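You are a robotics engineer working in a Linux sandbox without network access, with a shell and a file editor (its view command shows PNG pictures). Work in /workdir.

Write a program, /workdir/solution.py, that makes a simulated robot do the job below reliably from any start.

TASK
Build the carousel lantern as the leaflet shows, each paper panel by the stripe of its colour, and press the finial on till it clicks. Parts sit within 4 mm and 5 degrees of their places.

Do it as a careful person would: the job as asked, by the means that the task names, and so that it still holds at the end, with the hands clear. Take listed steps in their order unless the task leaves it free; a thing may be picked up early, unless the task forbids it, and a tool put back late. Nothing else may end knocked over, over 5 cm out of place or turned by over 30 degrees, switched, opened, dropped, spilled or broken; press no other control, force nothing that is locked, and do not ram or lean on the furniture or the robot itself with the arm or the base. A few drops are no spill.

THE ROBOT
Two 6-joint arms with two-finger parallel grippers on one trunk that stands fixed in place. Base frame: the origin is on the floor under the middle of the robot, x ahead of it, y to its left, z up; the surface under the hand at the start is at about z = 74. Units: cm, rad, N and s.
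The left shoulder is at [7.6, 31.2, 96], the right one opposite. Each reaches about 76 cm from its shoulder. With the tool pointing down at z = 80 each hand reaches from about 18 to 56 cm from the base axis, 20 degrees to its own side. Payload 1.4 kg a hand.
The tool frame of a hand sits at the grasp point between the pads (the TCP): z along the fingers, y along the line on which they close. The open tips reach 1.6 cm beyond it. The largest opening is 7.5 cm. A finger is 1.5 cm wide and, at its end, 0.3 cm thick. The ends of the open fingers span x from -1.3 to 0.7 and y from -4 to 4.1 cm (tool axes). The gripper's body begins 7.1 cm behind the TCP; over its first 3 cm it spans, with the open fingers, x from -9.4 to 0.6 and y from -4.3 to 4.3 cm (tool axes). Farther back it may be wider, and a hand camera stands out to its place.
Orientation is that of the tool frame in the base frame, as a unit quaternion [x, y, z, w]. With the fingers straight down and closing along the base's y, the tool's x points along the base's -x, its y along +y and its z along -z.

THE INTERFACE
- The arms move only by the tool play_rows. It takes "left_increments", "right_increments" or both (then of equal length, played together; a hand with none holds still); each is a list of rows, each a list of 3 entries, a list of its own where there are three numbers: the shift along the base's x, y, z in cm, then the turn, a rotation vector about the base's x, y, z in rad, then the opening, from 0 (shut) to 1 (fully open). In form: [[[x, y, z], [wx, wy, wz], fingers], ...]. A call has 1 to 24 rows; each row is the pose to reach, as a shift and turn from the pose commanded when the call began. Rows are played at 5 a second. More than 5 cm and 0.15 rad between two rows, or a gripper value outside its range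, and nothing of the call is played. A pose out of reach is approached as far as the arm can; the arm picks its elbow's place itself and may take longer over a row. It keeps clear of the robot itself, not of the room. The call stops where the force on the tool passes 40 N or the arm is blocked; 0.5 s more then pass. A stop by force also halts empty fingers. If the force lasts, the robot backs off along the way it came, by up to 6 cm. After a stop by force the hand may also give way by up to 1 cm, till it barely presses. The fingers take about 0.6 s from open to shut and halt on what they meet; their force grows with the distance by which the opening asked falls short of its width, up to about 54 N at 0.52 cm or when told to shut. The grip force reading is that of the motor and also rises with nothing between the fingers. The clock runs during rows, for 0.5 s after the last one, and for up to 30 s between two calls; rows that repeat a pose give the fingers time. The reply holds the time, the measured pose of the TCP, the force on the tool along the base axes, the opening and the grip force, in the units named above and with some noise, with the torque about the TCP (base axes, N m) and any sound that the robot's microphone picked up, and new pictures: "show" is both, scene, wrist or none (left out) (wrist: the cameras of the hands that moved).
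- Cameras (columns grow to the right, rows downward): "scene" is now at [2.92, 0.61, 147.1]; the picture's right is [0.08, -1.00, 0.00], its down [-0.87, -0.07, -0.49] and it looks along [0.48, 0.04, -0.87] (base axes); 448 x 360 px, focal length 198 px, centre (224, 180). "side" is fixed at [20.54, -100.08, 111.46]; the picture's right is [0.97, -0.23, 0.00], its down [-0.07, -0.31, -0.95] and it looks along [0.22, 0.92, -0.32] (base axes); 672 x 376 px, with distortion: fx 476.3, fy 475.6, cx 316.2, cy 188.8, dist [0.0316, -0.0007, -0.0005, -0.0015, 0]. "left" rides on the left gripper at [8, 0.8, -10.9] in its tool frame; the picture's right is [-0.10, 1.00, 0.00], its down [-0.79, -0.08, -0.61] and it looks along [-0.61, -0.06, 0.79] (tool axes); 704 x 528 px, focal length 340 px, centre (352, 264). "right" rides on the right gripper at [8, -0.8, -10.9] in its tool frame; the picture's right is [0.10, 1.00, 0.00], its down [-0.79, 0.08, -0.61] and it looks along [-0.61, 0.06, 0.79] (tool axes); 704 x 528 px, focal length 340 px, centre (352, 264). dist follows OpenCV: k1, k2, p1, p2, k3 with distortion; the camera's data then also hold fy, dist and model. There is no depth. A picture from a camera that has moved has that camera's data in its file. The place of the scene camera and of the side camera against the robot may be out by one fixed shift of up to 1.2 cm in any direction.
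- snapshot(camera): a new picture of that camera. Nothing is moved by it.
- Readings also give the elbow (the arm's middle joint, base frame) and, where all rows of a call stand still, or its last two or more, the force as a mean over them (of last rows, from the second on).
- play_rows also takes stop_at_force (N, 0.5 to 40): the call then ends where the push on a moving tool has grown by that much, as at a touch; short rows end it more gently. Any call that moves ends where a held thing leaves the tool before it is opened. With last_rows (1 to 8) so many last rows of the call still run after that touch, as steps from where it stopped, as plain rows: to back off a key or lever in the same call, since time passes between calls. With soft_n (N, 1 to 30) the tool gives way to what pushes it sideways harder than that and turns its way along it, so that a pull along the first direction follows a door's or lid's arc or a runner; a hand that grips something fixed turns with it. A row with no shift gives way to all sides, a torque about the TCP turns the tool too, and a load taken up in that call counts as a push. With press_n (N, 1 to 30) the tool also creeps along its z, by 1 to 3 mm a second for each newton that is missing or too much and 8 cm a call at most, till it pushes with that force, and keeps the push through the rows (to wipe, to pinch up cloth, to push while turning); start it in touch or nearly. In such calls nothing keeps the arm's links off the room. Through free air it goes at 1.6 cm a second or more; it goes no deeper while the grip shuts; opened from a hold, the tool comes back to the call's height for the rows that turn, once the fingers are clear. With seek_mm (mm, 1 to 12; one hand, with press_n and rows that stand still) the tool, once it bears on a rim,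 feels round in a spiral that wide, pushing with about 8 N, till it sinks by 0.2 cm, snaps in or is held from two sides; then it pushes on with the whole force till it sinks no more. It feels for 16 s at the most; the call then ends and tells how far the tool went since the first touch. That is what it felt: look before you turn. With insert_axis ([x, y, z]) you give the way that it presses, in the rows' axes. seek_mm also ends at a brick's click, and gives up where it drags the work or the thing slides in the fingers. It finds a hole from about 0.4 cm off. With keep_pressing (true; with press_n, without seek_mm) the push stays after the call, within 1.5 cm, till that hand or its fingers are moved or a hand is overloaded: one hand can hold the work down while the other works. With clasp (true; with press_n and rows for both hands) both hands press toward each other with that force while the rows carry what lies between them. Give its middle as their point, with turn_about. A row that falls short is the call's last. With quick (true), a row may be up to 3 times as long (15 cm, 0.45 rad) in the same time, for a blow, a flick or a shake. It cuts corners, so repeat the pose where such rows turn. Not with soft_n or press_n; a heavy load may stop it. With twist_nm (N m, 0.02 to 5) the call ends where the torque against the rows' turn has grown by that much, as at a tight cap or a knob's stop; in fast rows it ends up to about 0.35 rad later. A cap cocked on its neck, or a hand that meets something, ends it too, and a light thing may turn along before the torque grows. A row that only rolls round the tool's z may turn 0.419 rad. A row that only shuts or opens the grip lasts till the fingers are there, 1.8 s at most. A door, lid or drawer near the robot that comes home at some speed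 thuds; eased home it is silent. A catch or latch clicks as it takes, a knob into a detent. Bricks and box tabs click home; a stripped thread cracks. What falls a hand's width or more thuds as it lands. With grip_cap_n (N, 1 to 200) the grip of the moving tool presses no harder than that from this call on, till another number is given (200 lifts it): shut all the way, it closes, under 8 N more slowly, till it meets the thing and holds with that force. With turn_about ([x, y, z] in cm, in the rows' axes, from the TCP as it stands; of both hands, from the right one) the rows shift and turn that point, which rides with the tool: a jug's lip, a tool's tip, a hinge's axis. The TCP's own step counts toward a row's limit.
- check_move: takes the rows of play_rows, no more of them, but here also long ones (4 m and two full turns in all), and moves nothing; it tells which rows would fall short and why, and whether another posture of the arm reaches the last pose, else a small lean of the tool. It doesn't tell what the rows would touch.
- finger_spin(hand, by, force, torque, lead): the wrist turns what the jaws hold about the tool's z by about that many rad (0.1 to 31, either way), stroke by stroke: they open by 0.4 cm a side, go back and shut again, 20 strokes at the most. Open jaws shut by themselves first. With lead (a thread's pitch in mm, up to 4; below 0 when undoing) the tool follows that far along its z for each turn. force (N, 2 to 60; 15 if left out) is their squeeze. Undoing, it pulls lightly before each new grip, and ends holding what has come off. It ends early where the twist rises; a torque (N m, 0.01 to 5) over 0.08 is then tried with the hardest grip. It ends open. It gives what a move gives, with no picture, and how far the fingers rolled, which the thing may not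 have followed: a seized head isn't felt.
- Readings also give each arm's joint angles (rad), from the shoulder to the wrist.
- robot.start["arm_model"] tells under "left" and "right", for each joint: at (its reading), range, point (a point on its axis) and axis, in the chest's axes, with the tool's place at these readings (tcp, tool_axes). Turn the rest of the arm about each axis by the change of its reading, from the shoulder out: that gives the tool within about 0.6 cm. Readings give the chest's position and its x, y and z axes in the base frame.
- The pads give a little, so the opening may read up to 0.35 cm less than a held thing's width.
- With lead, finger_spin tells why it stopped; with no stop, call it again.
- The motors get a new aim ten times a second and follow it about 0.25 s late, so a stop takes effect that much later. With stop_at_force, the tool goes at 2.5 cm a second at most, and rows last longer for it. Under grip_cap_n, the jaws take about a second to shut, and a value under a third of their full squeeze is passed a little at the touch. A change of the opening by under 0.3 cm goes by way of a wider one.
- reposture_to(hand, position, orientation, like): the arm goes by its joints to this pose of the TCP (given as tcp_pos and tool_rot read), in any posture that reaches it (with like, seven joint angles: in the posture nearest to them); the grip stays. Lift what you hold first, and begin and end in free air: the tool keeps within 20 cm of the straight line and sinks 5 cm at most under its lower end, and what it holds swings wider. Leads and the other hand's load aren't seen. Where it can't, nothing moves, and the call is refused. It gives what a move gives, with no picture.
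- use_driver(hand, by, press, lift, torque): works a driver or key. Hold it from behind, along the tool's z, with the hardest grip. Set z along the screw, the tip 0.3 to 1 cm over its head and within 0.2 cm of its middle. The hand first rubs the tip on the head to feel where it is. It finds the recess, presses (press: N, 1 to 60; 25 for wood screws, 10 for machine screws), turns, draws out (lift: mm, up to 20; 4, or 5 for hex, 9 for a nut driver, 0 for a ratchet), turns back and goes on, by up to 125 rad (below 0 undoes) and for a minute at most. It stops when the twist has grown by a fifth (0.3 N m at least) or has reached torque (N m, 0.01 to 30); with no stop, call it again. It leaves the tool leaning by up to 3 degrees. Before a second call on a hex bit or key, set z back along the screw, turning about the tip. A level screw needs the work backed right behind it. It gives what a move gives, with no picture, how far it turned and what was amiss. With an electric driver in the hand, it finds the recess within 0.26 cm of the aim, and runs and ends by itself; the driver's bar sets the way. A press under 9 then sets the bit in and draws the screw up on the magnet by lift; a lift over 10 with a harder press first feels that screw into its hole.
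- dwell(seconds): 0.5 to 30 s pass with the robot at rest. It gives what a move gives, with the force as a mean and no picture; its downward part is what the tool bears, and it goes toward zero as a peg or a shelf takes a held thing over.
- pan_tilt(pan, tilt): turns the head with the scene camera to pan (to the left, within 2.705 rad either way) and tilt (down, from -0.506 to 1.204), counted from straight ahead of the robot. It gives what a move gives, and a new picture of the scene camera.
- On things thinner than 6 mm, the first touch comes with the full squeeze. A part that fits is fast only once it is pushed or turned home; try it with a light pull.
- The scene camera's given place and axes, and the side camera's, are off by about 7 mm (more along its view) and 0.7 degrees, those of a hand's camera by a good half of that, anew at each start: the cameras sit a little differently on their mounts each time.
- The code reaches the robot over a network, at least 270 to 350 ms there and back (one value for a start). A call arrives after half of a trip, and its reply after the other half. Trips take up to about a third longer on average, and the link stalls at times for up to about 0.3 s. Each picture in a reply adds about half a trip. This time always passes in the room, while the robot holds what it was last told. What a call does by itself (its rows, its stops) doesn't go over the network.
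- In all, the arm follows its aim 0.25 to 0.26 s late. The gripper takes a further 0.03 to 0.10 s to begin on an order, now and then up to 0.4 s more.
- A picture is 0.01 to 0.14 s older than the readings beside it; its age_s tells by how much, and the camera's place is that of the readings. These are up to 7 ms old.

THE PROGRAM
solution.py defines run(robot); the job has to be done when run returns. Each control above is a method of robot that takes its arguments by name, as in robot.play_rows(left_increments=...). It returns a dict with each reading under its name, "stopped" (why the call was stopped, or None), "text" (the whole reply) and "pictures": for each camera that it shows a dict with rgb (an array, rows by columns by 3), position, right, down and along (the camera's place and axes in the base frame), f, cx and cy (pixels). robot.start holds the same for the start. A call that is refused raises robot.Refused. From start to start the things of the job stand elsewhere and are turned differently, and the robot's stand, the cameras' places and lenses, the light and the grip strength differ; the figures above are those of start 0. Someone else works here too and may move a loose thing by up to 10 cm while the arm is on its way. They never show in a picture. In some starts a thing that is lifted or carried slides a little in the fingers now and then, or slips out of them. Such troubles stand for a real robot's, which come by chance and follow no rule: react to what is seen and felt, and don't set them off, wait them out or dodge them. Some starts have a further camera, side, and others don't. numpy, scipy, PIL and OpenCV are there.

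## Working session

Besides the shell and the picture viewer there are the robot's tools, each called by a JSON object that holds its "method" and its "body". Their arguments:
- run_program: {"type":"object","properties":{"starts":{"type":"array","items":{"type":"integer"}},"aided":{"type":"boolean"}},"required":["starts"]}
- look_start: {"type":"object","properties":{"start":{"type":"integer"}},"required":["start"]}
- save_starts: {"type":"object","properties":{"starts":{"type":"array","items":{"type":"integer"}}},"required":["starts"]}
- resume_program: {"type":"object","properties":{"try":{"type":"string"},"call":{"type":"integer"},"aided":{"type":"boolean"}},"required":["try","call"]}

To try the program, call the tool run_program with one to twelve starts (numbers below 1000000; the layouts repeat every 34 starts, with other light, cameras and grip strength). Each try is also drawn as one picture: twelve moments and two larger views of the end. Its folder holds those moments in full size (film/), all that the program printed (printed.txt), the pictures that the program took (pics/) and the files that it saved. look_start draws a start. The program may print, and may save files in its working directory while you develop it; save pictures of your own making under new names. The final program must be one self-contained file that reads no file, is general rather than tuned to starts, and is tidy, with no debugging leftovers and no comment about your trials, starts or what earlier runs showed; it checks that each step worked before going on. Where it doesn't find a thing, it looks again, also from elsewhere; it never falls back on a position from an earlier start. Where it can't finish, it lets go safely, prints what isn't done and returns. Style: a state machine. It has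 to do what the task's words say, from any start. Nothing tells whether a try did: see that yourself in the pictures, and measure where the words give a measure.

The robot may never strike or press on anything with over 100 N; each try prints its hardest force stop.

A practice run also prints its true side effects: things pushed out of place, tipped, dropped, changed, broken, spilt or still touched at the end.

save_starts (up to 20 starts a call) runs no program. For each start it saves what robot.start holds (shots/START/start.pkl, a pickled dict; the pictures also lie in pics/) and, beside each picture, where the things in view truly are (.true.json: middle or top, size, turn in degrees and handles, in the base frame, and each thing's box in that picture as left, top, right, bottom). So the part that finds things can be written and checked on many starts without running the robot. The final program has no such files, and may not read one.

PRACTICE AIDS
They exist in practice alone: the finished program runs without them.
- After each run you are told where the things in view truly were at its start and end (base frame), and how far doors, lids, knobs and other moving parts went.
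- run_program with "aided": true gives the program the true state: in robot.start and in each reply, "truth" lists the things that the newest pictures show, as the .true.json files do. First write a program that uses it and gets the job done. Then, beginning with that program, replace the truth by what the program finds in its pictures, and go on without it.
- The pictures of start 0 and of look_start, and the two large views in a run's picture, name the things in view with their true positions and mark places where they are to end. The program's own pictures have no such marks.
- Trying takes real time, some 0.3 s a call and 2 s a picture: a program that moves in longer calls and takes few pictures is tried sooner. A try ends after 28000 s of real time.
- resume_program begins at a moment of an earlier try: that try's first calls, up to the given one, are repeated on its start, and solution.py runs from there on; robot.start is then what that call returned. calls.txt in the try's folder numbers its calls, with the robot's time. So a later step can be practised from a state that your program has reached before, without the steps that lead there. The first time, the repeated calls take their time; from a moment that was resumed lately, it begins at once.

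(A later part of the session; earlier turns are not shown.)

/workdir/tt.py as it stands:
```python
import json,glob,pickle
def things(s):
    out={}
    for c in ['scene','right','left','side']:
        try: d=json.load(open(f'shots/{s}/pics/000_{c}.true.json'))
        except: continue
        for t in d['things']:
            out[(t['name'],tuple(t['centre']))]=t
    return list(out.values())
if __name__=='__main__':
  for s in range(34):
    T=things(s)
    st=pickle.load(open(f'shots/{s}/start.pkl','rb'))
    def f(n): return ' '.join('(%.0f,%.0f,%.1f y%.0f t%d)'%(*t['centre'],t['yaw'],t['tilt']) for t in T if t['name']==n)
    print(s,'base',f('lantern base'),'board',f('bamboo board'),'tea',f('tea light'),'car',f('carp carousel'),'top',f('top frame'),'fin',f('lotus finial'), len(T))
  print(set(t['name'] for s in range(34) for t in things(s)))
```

```bash
cd /workdir; cat src/ex6.py t10.py dry.py; cat off.py; ls runs runs/009_start0 | head -80
```

```text
def travel(arm,T,grip=None):
    if grip is not None and abs(grip-arm.grip)>.01: arm.fingers(grip)
    room=Room.now(arm);q=inverse(arm.hand,T);g=room.gap(q)
    if g<0.1: log('travel: goal blocked',g);return False
    way=room.route(arm.joints,q)
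    if way is None: log('no route');return False
    ok=arm.follow(room.paced(way),rest=2);log('travel',arm.hand,len(way),'gap',g,'err',10*(arm.tool[:3,3]-T[:3,3]),ok);return ok
def view(arm,P,d,az,el,beta,bodies):
    q=best_view(arm,np.array(P,float)+beta*np.array([[1,1,0],[1,-1,0],[-1,1,0],[-1,-1,0],[0,0,0.]]),d,liking(az*DEGREE,el*DEGREE),through=bodies)
    if q is None or not travel(arm,forward(arm.hand,q)): log('no view');return
    p=arm.rig.look(arm)
    for b in bodies: p.locate(b,.45)
def settle(arm,point,goal,tol,tries=8):
    for k in range(tries):
        e=inv(goal)@arm.tool@point;log('  settle mm',10*e[:3,3],'deg',np.degrees(rotvec(e[:3,:3])))
        if arm.settle(point,goal,tol,0): return True
        arm.settle(point,goal,tol,1)
def pick(arm,b,G,width,lift,refs,back=5):
    rig=arm.rig;w=rig.world
    travel(arm,b.pose()@G@pose([0,0,-back]),width+2.4);p=rig.look(arm)
    for r in refs+[b]: p.locate(r,.45)
    arm.glide(b.pose()@G,.7);settle(arm,np.eye(4),b.pose()@G,[.2,.07,.2,.02,.04,.03])
    p=rig.look(arm)
    for r in refs+[b]: p.locate(r,.45)
    settle(arm,np.eye(4),b.pose()@G,[.2,.07,.2,.02,.04,.03])
    arm.fingers(0.0);log('grip',arm.opening,arm.reply[arm.hand+'_grasp_force'])
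    w.attach(b,arm);arm.held=b;w.loosen(b,[.08,.08,.08,.015,.02,.015],arm.tool)
    rig.look(arm).locate(b,.4)
    arm.glide(shifted(arm.tool,lift*UP),.5);w.loosen(b,[.03,.02,.05,.005,.02,.005],arm.tool)
    rig.look(arm).locate(b,.4);log('held',unscrew(inv(G)@inv(b.local)))
def setup(robot):
    import time
    spy=instrument(robot);rig=Rig(spy);w=rig.world;L,R=rig.arms
    for a in rig.arms: 
        a.follow(Room(a).paced([a.joints,inverse(a.hand,pose([13,53*SIDE[a.hand],101],down(1.2*SIDE[a.hand],.2)))]))
    spy.pan_tilt(pan=0.0,tilt=1.05);rig.look_from_above();T=spy.truth;T=T['things'] if isinstance(T,dict) else T
    B=from_truth(w,T);rx,ry=B['rack'].pose()[:2,3]
    f=Body(w,'furniture',blocks_shape(((12,-90,60),(110,70,74)),((-9,-46,80),(16,46,86.6)),((-3,-3,86),(3,3,150)),((1.5,25.5,86),(10.5,34.5,100)),((1.5,-34.5,86),(10.5,-25.5,100)),((rx-12,ry+27.5,60),(120,ry+40,150)),((rx+22,ry+15,96),(120,ry+30,140))));w.put(f,np.eye(4),[0]*6)
    lf=Body(w,'leaflet',blocks_shape(((0,-22,0),(1,22,32))));w.put(lf,pose([rx+20.5,ry-27,74],rot_y(.49)),[0]*6)
    base=B['base'];P=base.pose()[:3,3]
    for a in rig.arms:
        s=SIDE[a.hand]
        for d,az,el,be in ((34,-45*s,40,8),(27,-85*s,45,8),(27,-10*s,35,8)): view(a,P,d,az,el,be,[base])
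        travel(a,pose([22,32*s,99],down(0,.2)))
    return rig,B
def run(robot):
    rig,B=setup(robot);w=rig.world;L,R=rig.arms;base,rack=B['base'],B['rack'];RP=rack.pose()[:3,3]
    posts=[B[f'post{k}'] for k in range(4)];pan=[B[c] for c in RACK_ORDER]
    for d,az,el,be in ((32,50,55,8),(26,85,62,8),(24,65,40,8)): view(R,RP+[0,-3,5],d,az,el,be,[base,rack]+posts+pan+[B['spindle']])
    view(R,B['spindle'].pose()[:3,3]+3*UP,15,50,55,1,[base,rack,B['spindle']])
    for n in ('carousel','frame','finial'):
        for d,az,el,be in ((20,0,25,4),(17,-30 if n!='frame' else 20,65,3)): view(R,B[n].pose()[:3,3],d,az,el,be,[base,B[n]])
    travel(R,pose([22,-32,99],down(0,.2)))
    for d,az,el,be in ((32,-5,35,8),(24,-30,50,8),(22,5,60,6)): view(L,RP+[-3,3,6],d,az,el,be,[base,rack]+posts+pan+[B['spindle']])
    view(L,B['light1'].pose()[:3,3],17,-60,30,2,[rack,B['light0'],B['light1']])
    b=posts[0];pick(L,b,pose([0,0,9],down(0,30*DEGREE)),1.8,3.0,[rack])
    goal=base.pose()@pose([-7,7,0]);travel(L,shifted(goal,7*UP)@inv(b.local))
    p=rig.look(L);p.locate(base);p.locate(b,.4)
    for d,az,el in ((17,60,75),(15,95,70)): view(R,goal[:3,3]+6*UP,d,az,el,1,[base,b])
    view(R,goal[:3,3]+2*UP,22,85,60,2,[base,b])
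    L.glide(shifted(base.pose()@pose([-7,7,0]),2.8*UP)@inv(b.local),.7)
    for k in range(3):
        for a in (L,R):
            p=rig.look(a);p.locate(base);p.locate(b,.4)
        log('doubt mm',10*np.sqrt(np.diag(w.doubt(base,b))))
        settle(L,b.local@pose([0,0,-2]),base.pose()@pose([-7,7,.3]),[.035,.035,.15,.015,.015,.02],10)
import tt
exec(open('off.py').read())
for m in 'plan parts truth'.split(): exec(open(f'src/{m}.py').read())
def options(part,places):
    P={a:picks(a,part) for a in part.kit.rig.arms};out=[];bp={};bq={}
    for a in P:
        Q=placings(a,part,[g.pose for g in part.grips],places)
        d=[(min(c for c,_ in P[a][g])+c,g,goal) for g,(c,goal) in zip(part.grips,Q) if g in P[a]]
        bp[a.hand[0]]=min([c for v in P[a].values() for c,_ in v]+[math.inf]);bq[a.hand[0]]=min(c+g.cost for g,(c,_) in zip(part.grips,Q))
        if d: c,g,goal=min(d,key=lambda x:x[0]);out.append((c,a.hand[0],goal))
    c,h,goal=min(out+[(math.inf,'',None)],key=lambda x:x[0])
    if c<9: return '%s%.0f'%(h,c)
    pk,pl=min(bp.values()),min(bq.values())
    return '[%s%s%s]'%('%s%.0f '%(h,c) if c<math.inf else '','NOPICK ' if pk==math.inf else 'p%.0f '%pk,'NOPLACE' if pl==math.inf else 'q%.0f'%pl)
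for s in map(int,sys.argv[1:]):
    t0=time.time();rig=Rig(Stub(pickle.load(open(f'shots/{s}/start.pkl','rb'))));kit=kit_from_truth(rig,tt.things(s));w=rig.world;out=[]
    parts=kit.lights+[kit.spindle,kit.carousel]+kit.posts+sorted(kit.panels,key=lambda p:p.pose()[0,3])+[kit.frame,kit.finial]
    for p in parts:
        pl=p.places()
        if isinstance(p,Post): pl=[max(pl,key=lambda T:T[0,3]-.5*T[1,3])]
        out.append(p.name[:2]+':'+options(p,pl));p.parent=None;p.local=pl[0]
    print(s,kit.base.pose()[:2,3].round(),kit.rack.pose()[:2,3].round(),' '.join(out),'%.0fs'%(time.time()-t0),flush=True)
# dry run with an ideal fake robot (pictures are blank)
import pickle,sys,os,json,numpy as np
g={};exec(compile(open('/workdir/solution.py').read(),'/workdir/solution.py','exec'),g)
sys.path.insert(0,'/workdir');import tt
s=int(sys.argv[1]);st=pickle.load(open(f'shots/{s}/start.pkl','rb'));TH=tt.things(s)
os.makedirs('/tmp/dry',exist_ok=True);os.chdir('/tmp/dry');g['_LOG']=open('log.txt','w')
Rot=g['Rotation']
class R:
    start=st;Refused=ValueError
    def __init__(r): r.T={h:g['pose'](st[h+'_tcp_pos'],Rot.from_quat(st[h+'_tool_rot']).as_matrix()) for h in g['HANDS']};r.o=dict(left=7.5,right=7.5);r.t=0
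    def rep(r):
        d=dict(st,text='',stopped=None,t=r.t)
        for h,T in r.T.items():
            q=g['inverse'](h,T);S=g['SIDE'][h]
            d.update({h+'_tcp_pos':T[:3,3],h+'_tool_rot':Rot.from_matrix(T[:3,:3]).as_quat(),h+'_joint angles':[-S*q[0],q[1],0,q[2],q[3],S*q[4]+np.pi/2,S*q[5]],h+'_opening':r.o[h]})
        return d
    def play_rows(r,**k):
        for h in r.T:
            rows=k.get(h+'_increments')
            if rows:
                C=r.T[h];P=C;assert len(rows)<=24
                for a,b,c in rows:
                    T=g['pose'](C[:3,3]+a,g['rot'](b)@C[:3,:3]);assert g['distance'](P,T)<=5 and g['angle'](P,T)<=.15,(g['distance'](P,T),g['angle'](P,T));P=T
                r.T[h]=T;r.o[h]=max(c*7.5,.4);r.t+=.2*len(rows)+.85
        return r.rep()
    def pan_tilt(r,**k): return r.rep()
    def snapshot(r,camera):
        p=dict(st['pictures'][camera])
        if camera!='scene':
            C=r.T[camera]@g['camera_mount'](camera);p.update(position=C[:3,3],right=C[:3,0],down=C[:3,1],along=C[:3,2],rgb=p['rgb']*0+90)
        r.t+=.5;return dict(pictures={camera:p},truth=TH,text='')
g['run'](R())
# offline helpers: load the modules, rebuild the world from truth, overlay drawing
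import pickle,json,glob,sys,time
SRC=''.join(open(f'/workdir/src/{m}.py').read() for m in 'geom kin shapes world vision arm'.split())
exec(compile(SRC,'SRC','exec'))
exec(open('/workdir/src/debug.py').read())
np.set_printoptions(precision=3,suppress=True,linewidth=170)
class Stub:
    def __init__(s,start): s.start=start
    def snapshot(s,camera): return {'pictures':{camera:s.pic}}
def loadlog(run):
    log,calls=pickle.load(open(f'{run}/log.pkl','rb'))
    for i,l in enumerate(log): l['pic']['rgb']=cv2.imread(f'{run}/x{i:03d}.png')[:,:,::-1]
    return log
def show(rig,l):
    for a in rig.arms:
        q=a.joints_in(l['read']);a.opening=l['read'][a.hand+'_opening']
        if abs(q-a.read).max()>.005: a.note(q,np.clip((inverse(a.hand,l['cmd'][a.hand])-q)/.004,-1,1))
    rig.robot.pic=l['pic'];return rig.look(rig.arms[HANDS.index(l['cam'])])
def shape_for(name):
    if name in RACK_ORDER: return panel_shape(name)
    n=name.rstrip('0123456789 ')
    return globals()[n+'_shape']() if n+'_shape' in globals() else None
def reload(run,n,start=None):
    d=pickle.load(open(f'{run}/p{n:03d}.pkl','rb'));st=d['state']
    rig=Rig(Stub(pickle.load(open('/workdir/shots/0/start.pkl','rb'))));w=rig.world
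    B={b.name:b for b in w.nodes if isinstance(b,Body)};B.update({a.hand:a for a in rig.arms})
    for name,par,loc,slot in st['bodies']:
        if name not in B: B[name]=Body(w,name,shape_for(name))
        assert B[name].slots.start==slot
    for name,par,loc,slot in st['bodies']: B[name].parent=B.get(par);B[name].local=loc
    for a,s in zip(rig.arms,st['arms']):
        for k,v in s.items(): setattr(a,k,v)
        a.held=B.get(s['held']);a.refresh()
    w.covariance=st['P'].copy();data=dict(d['data'],rgb=cv2.imread(f'{run}/p{n:03d}.png')[:,:,::-1]);rig.robot.pic=data
    pic=rig.look_from_above() if d['cam']=='scene' else rig.look(B[d['cam']])
    pic.truth=d['truth'];return pic,B
def zoom(pic,P,half,sc,bodies=(),text=''):
    uv=pic.project(apply(inv(pic.camera.pose()),np.array(P)));hx,hy=(half,half) if np.isscalar(half) else half
    c=(max(int(uv[0]-hx),0),max(int(uv[1]-hy),0),int(uv[0]+hx),int(uv[1]+hy));return overlay(pic,bodies,sc,c,text,pic.camera.name!='scene camera')
runs:
003_start0
004_start0
005_start0
005_start10
005_start2
006_start0
007_start0
008_start0
008_start2
009_start0

runs/009_start0:
calls.txt
film
film.png
log.txt
p001.pkl
p001.png
p002.pkl
p002.png
p003.pkl
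p003.png
p004.pkl
p004.png
p005.pkl
p005.png
p006.pkl
p006.png
p007.pkl
p007.png
p008.pkl
p008.png
p009.pkl
p009.png
p010.pkl
p010.png
p011.pkl
p011.png
p012.pkl
p012.png
p013.pkl
p013.png
p014.pkl
p014.png
p015.pkl
p015.png
p016.pkl
p016.png
p017.pkl
p017.png
p018.pkl
p018.png
p019.pkl
p019.png
p020.pkl
p020.png
p021.pkl
p021.png
p022.pkl
p022.png
p023.pkl
p023.png
p024.pkl
p024.png
p025.pkl
p025.png
p026.pkl
p026.png
p027.pkl
p027.png
p028.pkl
p028.png
p029.pkl
p029.png
p030.pkl
p030.png
p031.pkl
p031.png
p032.pkl
```

View /workdir/start0/pics/000_scene.png

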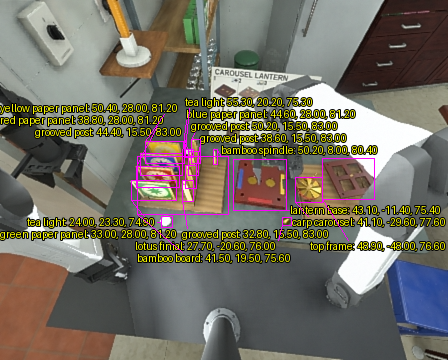

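View /workdir/start0/pics/000_side.png

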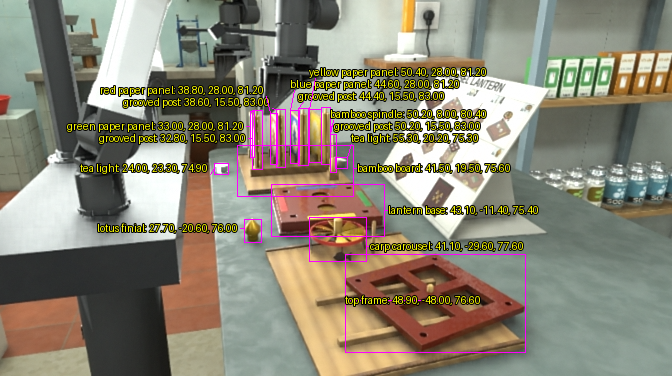

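```bash
cd /workdir; cat tt.py; python - <<'E'
import tt,numpy as np
for s in range(34):
    T=tt.things(s);g=lambda n:[t for t in T if t['name']==n]
    f=lambda t:'(%.0f,%.0f,%.1f y%.0f t%.0f)'%(*t['centre'],t['yaw'],t['tilt'])
    f2=lambda t:'(%.0f,%.0f,%.1f t%.0f)'%(*t['centre'],t['tilt'])
    sp=g('bamboo spindle')[0]
    print(s,'B',f(g('lantern base')[0]),'R(%.0f,%.0f)'%(sp['centre'][0]-8.7,sp['centre'][1]+11.5),'L',*[f2(t) for t in g('tea light')],'C',*[f2(t) for t in g('carp carousel')],'F',*[f(t) for t in g('top frame')],'Fi',*[f2(t) for t in g('lotus finial')])
E
```

```text
import json,glob,pickle
def things(s):
    out={}
    for c in ['scene','right','left','side']:
        try: d=json.load(open(f'shots/{s}/pics/000_{c}.true.json'))
        except: continue
        for t in d['things']:
            out[(t['name'],tuple(t['centre']))]=t
    return list(out.values())
if __name__=='__main__':
  for s in range(34):
    T=things(s)
    st=pickle.load(open(f'shots/{s}/start.pkl','rb'))
    def f(n): return ' '.join('(%.0f,%.0f,%.1f y%.0f t%d)'%(*t['centre'],t['yaw'],t['tilt']) for t in T if t['name']==n)
    print(s,'base',f('lantern base'),'board',f('bamboo board'),'tea',f('tea light'),'car',f('carp carousel'),'top',f('top frame'),'fin',f('lotus finial'), len(T))
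  print(set(t['name'] for s in range(34) for t in things(s)))
0 B (43,-11,75.4 y-94 t0) R(42,20) L (55,20,75.3 t17) (24,23,74.9 t0) C (41,-30,77.6 t0) F (49,-48,76.6 y105 t0) Fi (28,-21,76.0 t0)
1 B (45,-6,75.4 y-109 t0) R(46,24) L (44,15,75.7 t0) (29,-10,74.9 t0) C (51,-28,79.9 t0) F (47,-49,76.6 y116 t0) Fi (41,-31,76.8 t0)
2 B (42,-3,75.4 y87 t0) R(42,30) L (32,16,75.7 t0) (25,42,74.9 t0) C (43,-24,79.9 t0) F (43,-44,76.6 y24 t0) Fi (31,-20,76.8 t0)
3 B (32,-2,75.4 y-97 t0) R(42,30) L (26,21,74.9 t0) (54,8,74.9 t0) C (46,-24,79.9 t0) F (49,-40,76.6 y82 t0) Fi (29,-28,76.8 t0)
4 B (46,-0,75.4 y84 t0) R(46,30) L (43,18,75.7 t0) (30,24,74.9 t0) C (49,-24,79.9 t0) F (45,-49,76.3 y-154 t5) Fi (34,-28,76.8 t0)
5 B (49,-3,75.4 y-97 t0) R(46,30) L (30,48,74.9 t0) (31,20,74.9 t0) C (53,-24,79.9 t0) F (55,-47,76.5 y-32 t5) Fi (31,-22,76.0 t0)
6 B (42,-4,75.4 y90 t0) R(46,24) L (32,22,74.9 t0) (72,18,74.9 t0) C (54,-23,77.2 t7) F (47,-50,76.6 y-23 t5) Fi (35,-26,76.8 t0)
7 B (46,-18,75.4 y-93 t0) R(46,14) L (29,17,74.9 t0) (36,36,74.9 t0) C (43,-38,77.6 t0) F (49,-59,76.6 y-31 t0) Fi (30,-37,76.0 t0)
8 B (52,-10,75.4 y-88 t0) R(52,20) L (44,43,74.9 t0) (34,-3,74.9 t0) C (50,-34,77.6 t0) F (53,-55,76.6 y27 t5) Fi (38,-18,76.0 t0)
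9 B (36,-8,75.4 y164 t0) R(42,24) L (25,34,74.9 t0) (29,28,75.7 t0) C (46,-29,79.9 t0) F (34,-50,76.6 y-123 t5) Fi (31,-23,76.8 t0)
10 B (48,-10,75.4 y-88 t0) R(46,20) L (30,-15,74.9 t0) (38,41,74.9 t0) C (48,-33,79.9 t0) F (44,-54,76.6 y149 t0) Fi (33,-22,76.0 t0)
11 B (43,-10,75.4 y-99 t0) R(42,20) L (28,16,75.4 t21) (57,20,74.9 t0) C (52,-34,77.6 t5) F (36,-53,76.6 y49 t5) Fi (31,-34,76.8 t0)
12 B (40,-2,75.4 y93 t0) R(46,30) L (30,20,74.9 t0) (31,31,74.9 t0) C (52,-23,79.9 t0) F (52,-42,76.6 y42 t0) Fi (37,-27,76.8 t0)
13 B (45,-3,75.4 y-103 t0) R(52,30) L (47,19,75.7 t0) (66,4,74.9 t0) C (56,-24,79.9 t0) F (51,-48,76.4 y29 t5) Fi (47,-27,76.8 t0)
14 B (50,-2,75.4 y97 t0) R(46,30) L (61,36,75.6 t27) (34,6,74.9 t0) C (49,-22,79.9 t0) F (52,-47,76.4 y28 t5) Fi (35,-20,76.8 t0)
15 B (50,-6,75.4 y-89 t0) R(46,24) L (32,-10,74.9 t0) (31,13,74.9 t0) C (56,-27,77.8 t6) F (46,-48,76.6 y174 t0) Fi (39,-20,76.0 t0)
16 B (34,3,75.4 y88 t0) R(42,34) L (26,18,74.9 t0) (25,30,74.9 t0) C (51,-9,77.2 t6) F (37,-36,76.6 y98 t0) Fi (33,-21,76.8 t0)
17 B (40,-12,75.4 y-166 t0) R(46,20) L (56,-15,74.9 t0) (30,13,74.9 t0) C (50,-32,79.9 t0) F (38,-49,76.6 y-24 t0) Fi (36,-31,76.8 t0)
18 B (49,-8,75.4 y-99 t0) R(46,24) L (30,8,74.9 t0) (33,-15,74.9 t0) C (44,-28,77.6 t0) F (45,-50,76.6 y1 t0) Fi (28,-26,75.4 t90)
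19 B (41,-14,75.4 y177 t0) R(49,22) L (33,17,75.4 t18) (64,15,74.9 t0) C (50,-35,79.9 t0) F (49,-58,76.4 y7 t5) Fi (35,-35,76.8 t0)
20 B (44,-14,75.4 y-94 t0) R(42,20) L (25,-18,74.9 t0) (25,26,74.9 t0) C (46,-33,79.9 t0) F (39,-54,76.6 y47 t0) Fi (25,-30,76.0 t0)
21 B (33,-2,75.4 y-70 t0) R(36,30) L (20,31,74.9 t0) (60,42,74.9 t0) C (43,-23,79.9 t0) F (37,-49,76.2 y-157 t5) Fi (21,-20,76.0 t0)
22 B (49,-5,75.4 y-85 t0) R(46,24) L (30,19,74.9 t0) (74,38,74.9 t0) C (53,-24,77.8 t2) F (51,-50,76.3 y-97 t5) Fi (44,-22,76.8 t0)
23 B (42,-0,75.4 y-81 t0) R(42,30) L (24,-12,74.9 t0) (26,21,74.9 t0) C (44,-23,79.9 t0) F (41,-46,76.5 y-118 t5) Fi (30,-13,75.4 t90)
24 B (53,-17,75.4 y-106 t0) R(52,14) L (70,20,74.9 t0) (46,37,74.9 t0) C (47,-42,77.6 t0) F (46,-62,76.5 y-144 t5) Fi (38,-39,76.8 t0)
25 B (44,-8,75.4 y-84 t0) R(42,24) L (22,26,74.9 t0) (24,12,74.9 t0) C (44,-28,79.9 t0) F (37,-50,76.5 y52 t5) Fi (34,-24,76.8 t0)
26 B (48,-4,75.4 y-92 t0) R(52,30) L (36,13,74.9 t0) (71,28,74.9 t0) C (54,-23,79.9 t0) F (53,-47,76.5 y-40 t5) Fi (43,-30,76.8 t0)
27 B (33,-10,75.4 y-178 t0) R(42,20) L (32,40,74.9 t0) (60,16,74.9 t0) C (41,-32,77.8 t3) F (49,-55,76.6 y174 t5) Fi (26,-25,76.0 t0)
28 B (45,-12,75.4 y92 t0) R(45,19) L (33,27,75.6 t27) (30,-20,74.9 t0) C (47,-32,79.9 t0) F (39,-52,76.6 y-163 t0) Fi (32,-31,76.8 t0)
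29 B (47,-16,75.4 y-96 t0) R(46,14) L (62,15,74.9 t0) (39,2,75.7 t0) C (51,-38,79.9 t0) F (50,-58,76.6 y2 t0) Fi (31,-23,76.0 t0)
30 B (55,-3,75.4 y-100 t0) R(52,30) L (36,-3,74.9 t0) (36,18,74.9 t0) C (53,-24,79.9 t0) F (44,-40,76.6 y77 t0) Fi (44,-19,76.8 t0)
31 B (49,-7,75.4 y88 t0) R(46,24) L (33,-2,74.9 t0) (30,30,74.9 t0) C (52,-28,79.9 t0) F (53,-51,76.5 y-92 t5) Fi (31,-18,76.0 t0)
32 B (42,-10,75.4 y-88 t0) R(42,20) L (37,9,75.7 t0) (25,28,74.9 t0) C (43,-31,77.6 t0) F (39,-51,76.6 y145 t0) Fi (26,-21,76.0 t0)
33 B (44,-6,75.4 y-81 t0) R(46,24) L (66,24,74.9 t0) (28,16,74.9 t0) C (46,-26,77.8 t2) F (42,-45,76.6 y81 t0) Fi (30,-31,76.0 t0)
```

```bash
cd /workdir; cat runs/009_start0/log.txt | tail -120 | cut -c1-150; python - <<'E'
import tt
for t in tt.things(0): print(t)
E
```

```text
   97 travel right 2 gap 2.65 err [2.23 0.37 1.31] True
   97 PIC 16 right call 38
   97     see base 0.98 mm [-2.44  1.78  2.63] deg [ 0.    0.18 -0.08]
   97     see finial 0.46 mm [ 0.22 -0.54 -0.03] deg [ 0.03  0.02 -0.  ]
  101 travel right 2 gap 3.43 err [0.67 1.37 4.02] True
  104 travel left 2 gap 4.35 err [ 8.26 -3.36  0.76] True
  104 PIC 17 left call 41
  104     see base 0.75 mm [-4.82 -0.52 -6.25] deg [ 0.29  0.32 -0.29]
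  104     see rack 0.78 mm [ 0.03 -0.19 -0.22] deg [ 0.02 -0.04  0.09]
  104     see post0 0.40 mm [-0. -0. -0.] deg [-0.  0.  0.]
  104     see post1 0.49 mm [-0.11 -0.44 -0.11] deg [-0.18  0.08  0.03]
  104     see post2 0.86 mm [-0.27 -0.6   0.34] deg [ 0.21 -0.1   0.14]
  104     see post3 0.97 mm [-0.24 -0.43  0.12] deg [ 0.09 -0.07 -0.06]
  104     see green 0.69 mm [-0.58 -1.32  0.03] deg [ 0.17 -0.21 -0.1 ]
  104     see red 0.73 mm [-0.56 -1.38  0.44] deg [-0.2   0.29  0.17]
  104     see blue 0.41 mm [0. 0. 0.] deg [-0.  0.  0.]
  104     see yellow 0.32 mm [ 0.  0. -0.] deg [ 0. -0.  0.]
  104     see spindle 0.25 mm [-0. -0.  0.] deg [ 0. -0. -0.]
  107 travel left 2 gap 3.78 err [ 1.41 -1.21  1.85] True
  107 PIC 18 left call 43
  107     see base 0.72 mm [-3.14  0.29 -3.05] deg [ 0.21  0.19 -0.16]
  107     see rack 0.74 mm [-0.3  0.3  0.1] deg [-0.01 -0.02  0.03]
  107     see post0 0.39 mm [-0. -0.  0.] deg [-0. -0. -0.]
  107     see post1 0.53 mm [ 0.02 -0.31 -0.26] deg [-0.11  0.03  0.06]
  107     see post2 0.98 mm [-0.02 -0.24  0.02] deg [ 0.03 -0.01 -0.06]
  107     see post3 0.95 mm [-0.01 -0.05  0.11] deg [ 0.01 -0.01 -0.13]
  107     see green 0.62 mm [-0.16  0.1   0.02] deg [ 0.03 -0.02 -0.02]
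  107     see red 0.70 mm [-0.04 -0.06  0.14] deg [ 0.04 -0.02  0.01]
  107     see blue 0.44 mm [-0.  0.  0.] deg [-0. -0.  0.]
  107     see yellow 0.30 mm [ 0. -0. -0.] deg [-0.  0. -0.]
  111 travel left 2 gap 2.06 err [ 0.99  1.34 -0.54] True
  111 PIC 19 left call 45
  111     see base 0.93 mm [-2.84 -1.54 -0.37] deg [-0.08  0.1  -0.2 ]
  111     see rack 0.73 mm [-0.2   0.12  0.07] deg [-0.01  0.02  0.04]
  111     see post0 0.47 mm [ 0.12  0.25 -0.04] deg [ 0.02 -0.01  0.08]
  111     see post1 0.41 mm [0. 0. 0.] deg [-0.  0.  0.]
  111     see post2 0.66 mm [ 0.01 -0.21  0.01] deg [ 0.04 -0.02  0.  ]
  111     see post3 0.97 mm [-0.01 -0.1  -0.04] deg [-0.02  0.02 -0.08]
  111     see green 0.50 mm [-0.13  0.04 -0.27] deg [-0.03  0.01  0.01]
  111     see red 0.70 mm [ 0.04 -0.02 -0.15] deg [-0.    0.03 -0.  ]
  111     see blue 0.40 mm [-0.  0.  0.] deg [-0. -0.  0.]
  111     see yellow 0.07 mm [-0.  0.  0.] deg [-0. -0. -0.]
  118 travel left 4 gap 3.00 err [-0.6  -0.96  0.84] True
  118 PIC 20 left call 47
  118     see rack 0.80 mm [ 1.05  2.39 -0.41] deg [0.19 0.05 0.2 ]
  118     see light1 0.93 mm [-0.65  2.17  0.62] deg [ 0.02  0.03 -0.02]
  125 travel left 3 gap 1.26 err [1.43 0.46 3.08] True
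  125 PIC 21 left call 50
  125     see rack 0.73 mm [-1.35  2.39 -1.61] deg [0.33 0.3  0.08]
  125     see post0 0.47 mm [ 0.02 -0.13 -0.07] deg [ 0.01 -0.01 -0.05]
  128   settle mm [0.29 0.13 0.2 ] deg [ 0.22 -0.41 -0.11]
  128 PIC 22 left call 52
  128     see rack 0.66 mm [-0.71  0.28 -0.44] deg [ 0.05  0.08 -0.07]
  128     see post0 0.32 mm [-0.  0. -0.] deg [-0. -0.  0.]
  128   settle mm [-0.36  0.96  0.32] deg [ 0.2  -0.36 -0.11]
  130   settle mm [-0.25  0.52  0.41] deg [ 0.28 -0.33 -0.24]
  132 grip 1.75 53.30
  132 PIC 23 left call 55
  132     see post0 0.88 mm [-0.77 -2.65  1.13] deg [-1.95  0.19 -0.18]
  135 PIC 24 left call 57
  135     see post0 0.86 mm [-0.05  0.07  0.05] deg [ 0.03 -0.12 -0.  ]
  135 held [-0.06 -0.08  0.19 -0.02 -0.01  0.01]
  139 travel left 2 gap 3.35 err [-1.7  -0.3   2.35] True
  139 PIC 25 left call 59
  139     see base 0.96 mm [-0.18 -0.49  1.43] deg [-0.17 -0.03  0.13]
  139     see post0 0.89 mm [-0.01  0.06  0.02] deg [ 0.03 -0.04 -0.08]
  145 travel right 3 gap 2.30 err [-0.37 -1.02 -1.26] True
  145 PIC 26 right call 61
  145     see base 0.87 mm [5.81 5.44 7.3 ] deg [ 0.49 -0.86  0.21]
  145     see post0 0.76 mm [-1.82  0.87 -1.17] deg [ 0.16 -0.25 -0.33]
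  150 travel right 3 gap 2.56 err [ 2.86 -0.5   2.83] True
  150 PIC 27 right call 63
  150     see post0 0.93 mm [0.87 1.71 2.81] deg [ 0.37 -0.15  0.05]
  152 travel right 2 gap 3.80 err [0.46 1.43 1.79] True
  152 PIC 28 right call 65
  152     see base 0.74 mm [-0.08 -2.   -1.05] deg [-0.27  0.02 -0.09]
  152     see post0 0.91 mm [-0.29 -0.24  0.04] deg [-0.01  0.01 -0.02]
  155 PIC 29 left call 67
  155     see base 0.95 mm [-0.61  0.44 -0.46] deg [ 0.07 -0.    0.1 ]
  155     see post0 0.82 mm [ 0.02  0.04 -0.01] deg [ 0.02  0.01 -0.  ]
  155 PIC 30 right call 68
  155     see base 0.75 mm [-0.12 -0.09 -0.  ] deg [ 0.01  0.01 -0.  ]
  155     see post0 0.76 mm [-0.37 -0.21  0.28] deg [-0.    0.01 -0.09]
  155 doubt mm [0.1  0.08 0.11 0.01 0.01 0.04]
  155   settle mm [ 1.26 -0.66  3.8 ] deg [-0.22 -0.86 -0.01]
  158   settle mm [ 0.03 -0.04 -0.99] deg [ 0.05 -0.47  0.35]
  158 PIC 31 left call 70
  158     see base 0.94 mm [-0.14 -0.23  0.24] deg [-0.02 -0.03  0.01]
  158     see post0 0.77 mm [ 0.01  0.04 -0.01] deg [0.02 0.01 0.01]
  158 PIC 32 right call 71
  158     see base 0.79 mm [-0.07 -0.09  0.07] deg [ 0.01 -0.    0.  ]
  158     see post0 0.85 mm [-0.2  -0.03  0.16] deg [-0.    0.01 -0.01]
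  158 doubt mm [0.09 0.08 0.1  0.01 0.01 0.04]
  158   settle mm [ 0.01  0.44 -0.85] deg [ 0.07 -0.44  0.37]
  160   settle mm [ 0.19 -0.26 -1.18] deg [-0.07 -0.45  0.69]
  162   settle mm [ 0.2   0.08 -1.1 ] deg [ 0.04 -0.45  0.47]
  163   settle mm [ 0.16  0.06 -1.15] deg [ 0.04 -0.43  0.46]
  165   settle mm [ 0.18 -0.03 -1.13] deg [ 0.03 -0.44  0.45]
  166   settle mm [ 0.33 -0.02 -1.12] deg [ 0.04 -0.46  0.47]
  168   settle mm [ 0.33 -0.03 -1.18] deg [ 0.04 -0.46  0.47]
  169   settle mm [ 0.4  -0.09 -1.13] deg [ 0.04 -0.47  0.47]
  171   settle mm [ 0.28  0.35 -1.23] deg [ 0.15 -0.44  0.27]
  172   settle mm [ 0.37 -0.48 -1.24] deg [-0.05 -0.46  0.61]
  174 PIC 33 left call 82
  174     see base 0.95 mm [-0.28 -0.09  0.39] deg [ 0.03 -0.04 -0.05]
  174     see post0 0.74 mm [ 0.02  0.01 -0.01] deg [ 0.01  0.   -0.03]
  174 PIC 34 right call 83
  174     see base 0.83 mm [-0.11  0.01  0.21] deg [ 0.01 -0.01  0.03]
  174     see post0 0.92 mm [-0.15  0.05  0.12] deg [ 0.01 -0.01  0.  ]
  174 doubt mm [0.09 0.08 0.1  0.01 0.01 0.04]
  174   settle mm [ 0.22  1.07 -1.69] deg [ 0.12 -0.38  0.44]
  176   settle mm [ 0.26  0.05 -1.96] deg [-0.1  -0.39  0.85]
  178   settle mm [ 0.16  0.16 -2.02] deg [-0.04 -0.36  0.8 ]
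  179   settle mm [ 0.24  0.22 -1.96] deg [-0.04 -0.36  0.8 ]
  180   settle mm [ 0.19 -0.61 -2.08] deg [-0.26 -0.37  1.2 ]
  182   settle mm [ 0.71 -1.06 -1.68] deg [-0.31 -0.45  1.13]
  183   settle mm [ 0.6  -0.28 -1.74] deg [-0.11 -0.43  0.8 ]
  185   settle mm [ 0.6   0.23 -1.78] deg [ 0.04 -0.42  0.57]
  186   settle mm [ 0.61  0.2  -1.8 ] deg [ 0.04 -0.42  0.56]
  188   settle mm [ 0.57  0.27 -1.89] deg [ 0.05 -0.41  0.56]
{'name': 'lantern base', 'centre': [43.1, -11.4, 75.4], 'size': [20.0, 20.0, 2.8], 'yaw': -94.0, 'tilt': 0, 'foot_top_z': [74.0, 76.8], 'box': [271, 184, 384, 236]}
{'name': 'grooved post', 'centre': [32.8, 15.5, 83.0], 'size': [1.8, 1.8, 16.3], 'yaw': -90.0, 'tilt': 0, 'foot_top_z': [74.9, 91.2], 'box': [252, 110, 262, 169]}
{'name': 'grooved post', 'centre': [38.6, 15.5, 83.0], 'size': [1.8, 1.8, 16.3], 'yaw': -90.0, 'tilt': 0, 'foot_top_z': [74.9, 91.2], 'box': [276, 109, 285, 167]}
{'name': 'grooved post', 'centre': [44.4, 15.5, 83.0], 'size': [1.8, 1.8, 16.3], 'yaw': -90.0, 'tilt': 0, 'foot_top_z': [74.9, 91.2], 'box': [298, 108, 308, 165]}
{'name': 'grooved post', 'centre': [50.2, 15.5, 83.0], 'size': [1.8, 1.8, 16.3], 'yaw': -90.0, 'tilt': 0, 'foot_top_z': [74.9, 91.2], 'box': [321, 107, 330, 164]}
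{'name': 'green paper panel', 'centre': [33.0, 28.0, 81.2], 'size': [13.1, 0.4, 12.8], 'yaw': -90.0, 'tilt': 1, 'foot_top_z': [74.8, 87.6], 'box': [250, 111, 254, 157]}
{'name': 'red paper panel', 'centre': [38.8, 28.0, 81.2], 'size': [13.1, 0.4, 12.8], 'yaw': -90.0, 'tilt': 1, 'foot_top_z': [74.8, 87.6], 'box': [270, 113, 277, 164]}
{'name': 'blue paper panel', 'centre': [44.6, 28.0, 81.2], 'size': [13.1, 0.4, 12.8], 'yaw': -90.0, 'tilt': 1, 'foot_top_z': [74.8, 87.6], 'box': [290, 110, 299, 163]}
{'name': 'yellow paper panel', 'centre': [50.4, 28.0, 81.2], 'size': [13.1, 0.4, 12.8], 'yaw': -90.0, 'tilt': 1, 'foot_top_z': [74.8, 87.6], 'box': [309, 109, 321, 162]}
{'name': 'tea light', 'centre': [55.3, 20.2, 75.3], 'size': [3.6, 3.6, 1.8], 'yaw': -96.0, 'tilt': 17, 'foot_top_z': [73.9, 76.8], 'box': [335, 157, 347, 168]}
{'name': 'tea light', 'centre': [24.0, 23.3, 74.9], 'size': [3.6, 3.6, 1.8], 'yaw': 148.0, 'tilt': 0, 'foot_top_z': [74.0, 75.8], 'box': [214, 163, 228, 174]}
{'name': 'bamboo spindle', 'centre': [50.2, 8.0, 80.4], 'size': [1.6, 1.6, 11.1], 'yaw': -90.0, 'tilt': 0, 'foot_top_z': [74.9, 86.0], 'box': [330, 134, 336, 172]}
{'name': 'carp carousel', 'centre': [41.1, -29.6, 77.6], 'size': [9.4, 9.4, 5.7], 'yaw': -97.0, 'tilt': 0, 'foot_top_z': [74.8, 80.5], 'box': [309, 217, 366, 261]}
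{'name': 'top frame', 'centre': [48.9, -48.0, 76.6], 'size': [16.8, 16.8, 1.8], 'yaw': 105.0, 'tilt': 0, 'foot_top_z': [75.7, 77.5], 'box': [345, 254, 525, 352]}
{'name': 'lotus finial', 'centre': [27.7, -20.6, 76.0], 'size': [2.8, 2.8, 4.0], 'yaw': 179.0, 'tilt': 0, 'foot_top_z': [74.0, 78.0], 'box': [244, 219, 261, 242]}
{'name': 'bamboo board', 'centre': [41.5, 19.5, 75.6], 'size': [33.0, 25.0, 3.3], 'yaw': -90.0, 'tilt': 0, 'foot_top_z': [74.0, 77.3], 'box': [237, 145, 353, 196]}
```

```bash
cd /workdir; df -h . | tail -1; du -sh runs/* shots; ls runs/009_start0 | grep -v '^p0'; ls runs/009_start0/pics | head -8; ls runs/009_start0/pics | wc -l; head -c 1500 runs/009_start0/calls.txt; cat runs/009_start0/printed.txt | head; cat mos.py
```

```text
/dev/vda        252G  2.1G   80G   3% /
20M	runs/003_start0
33M	runs/004_start0
80M	runs/005_start0
77M	runs/005_start10
78M	runs/005_start2
5.7M	runs/006_start0
5.8M	runs/007_start0
63M	runs/008_start0
62M	runs/008_start2
51M	runs/009_start0
166M	shots
calls.txt
film
film.png
log.txt
pics
printed.txt
solution.py
000_left.json
000_left.png
000_right.json
000_right.png
000_scene.json
000_scene.png
000_side.json
000_side.png
78
1 3.1 s play_rows
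2 7.5 s play_rows
3 8.9 s pan_tilt
4 9.4 s snapshot
5 14.8 s play_rows
6 20.8 s play_rows
7 23.8 s play_rows
8 24.2 s snapshot
9 27.8 s play_rows
10 28.1 s snapshot
11 32.9 s play_rows
12 37.8 s play_rows
13 38.1 s snapshot
14 41.8 s play_rows
15 42.1 s snapshot
16 46.0 s play_rows
17 46.4 s snapshot
18 49.8 s play_rows
19 54.4 s play_rows
20 54.7 s snapshot
21 57.9 s play_rows
22 58.2 s snapshot
23 61.8 s play_rows
24 62.2 s snapshot
25 65.9 s play_rows
26 66.3 s snapshot
27 71.7 s play_rows
28 72.0 s snapshot
29 76.5 s play_rows
30 76.8 s snapshot
31 81.9 s play_rows
32 82.2 s snapshot
33 85.9 s play_rows
34 86.3 s snapshot
35 92.5 s play_rows
36 92.8 s snapshot
37 96.8 s play_rows
38 97.1 s snapshot
39 101.1 s play_rows
40 103.9 s play_rows
41 104.2 s snapshot
42 107.3 s play_rows
43 107.6 s snapshot
44 111.0 s play_rows
45 111.4 s snapshot
46 117.7 s play_rows
47 118.0 s snapshot
48 119.7 s play_rows
49 124.7 s play_rows
50 125.0 s snapshot
51 127.9 s play_rows
52 128.3 s snapshot
53 130.0 s play_rows
54 131.9 s play_rows
55 132.2 s snapshot
56 134.9 s play_rows
57 135.2 s snapshot
58 138.9 s play_rows
59 139.2 s snapshot
60 144.7 s play_rows
61 145.1 s snapshot
62 149.5 s play_rows
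63 149.8 s snapshot
64 152.2 s play_rows
65 152.5 s snapshot
66 155.2 s play_rows
67 155.6 s snapshot
68 156.2 s snapshot
69 157.9 s play_rows
70 158.2 s snapshot
71 158.8 s snapshot
72 160.5 s play_rows
73 162.0 s play_rows
74 163.4 s play_rows
75 164.8 s play_rows
76 166.3 import sys,cv2,numpy as np
# mos.py out cols scale rot files...
out,cols,sc,r=sys.argv[1],int(sys.argv[2]),float(sys.argv[3]),int(sys.argv[4])
ims=[]
for f in sys.argv[5:]:
    crop=None
    if ':' in f: f,c=f.split(':');crop=list(map(int,c.split(',')))
    i=cv2.imread(f)
    if r: i=cv2.rotate(i,cv2.ROTATE_180)
    if crop: i=i[crop[1]:crop[3],crop[0]:crop[2]]
    i=cv2.resize(i,None,fx=sc,fy=sc,interpolation=cv2.INTER_CUBIC if sc>1 else cv2.INTER_AREA)
    cv2.putText(i,f.split('/')[-1][:-4],(3,12),0,.45,(255,0,255),1)
    ims.append(i)
H=max(i.shape[0] for i in ims);W=max(i.shape[1] for i in ims)
ims=[cv2.copyMakeBorder(i,0,H-i.shape[0],0,W-i.shape[1],0) for i in ims]
while len(ims)%cols: ims.append(ims[0]*0)
cv2.imwrite(out,np.vstack([np.hstack(ims[k:k+cols]) for k in range(0,len(ims),cols)]))
```

```bash
cd /workdir; python - <<'E'
import cv2,numpy as np
ims=[cv2.imread(f'runs/009_start0/p{n:03d}.png')[::-1,::-1] for n in (17,20,22,25,28,30)]
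cv2.imwrite('v/a.png',np.vstack([np.hstack(ims[:3]),np.hstack(ims[3:])]))
E
```

```text
(no output)
```

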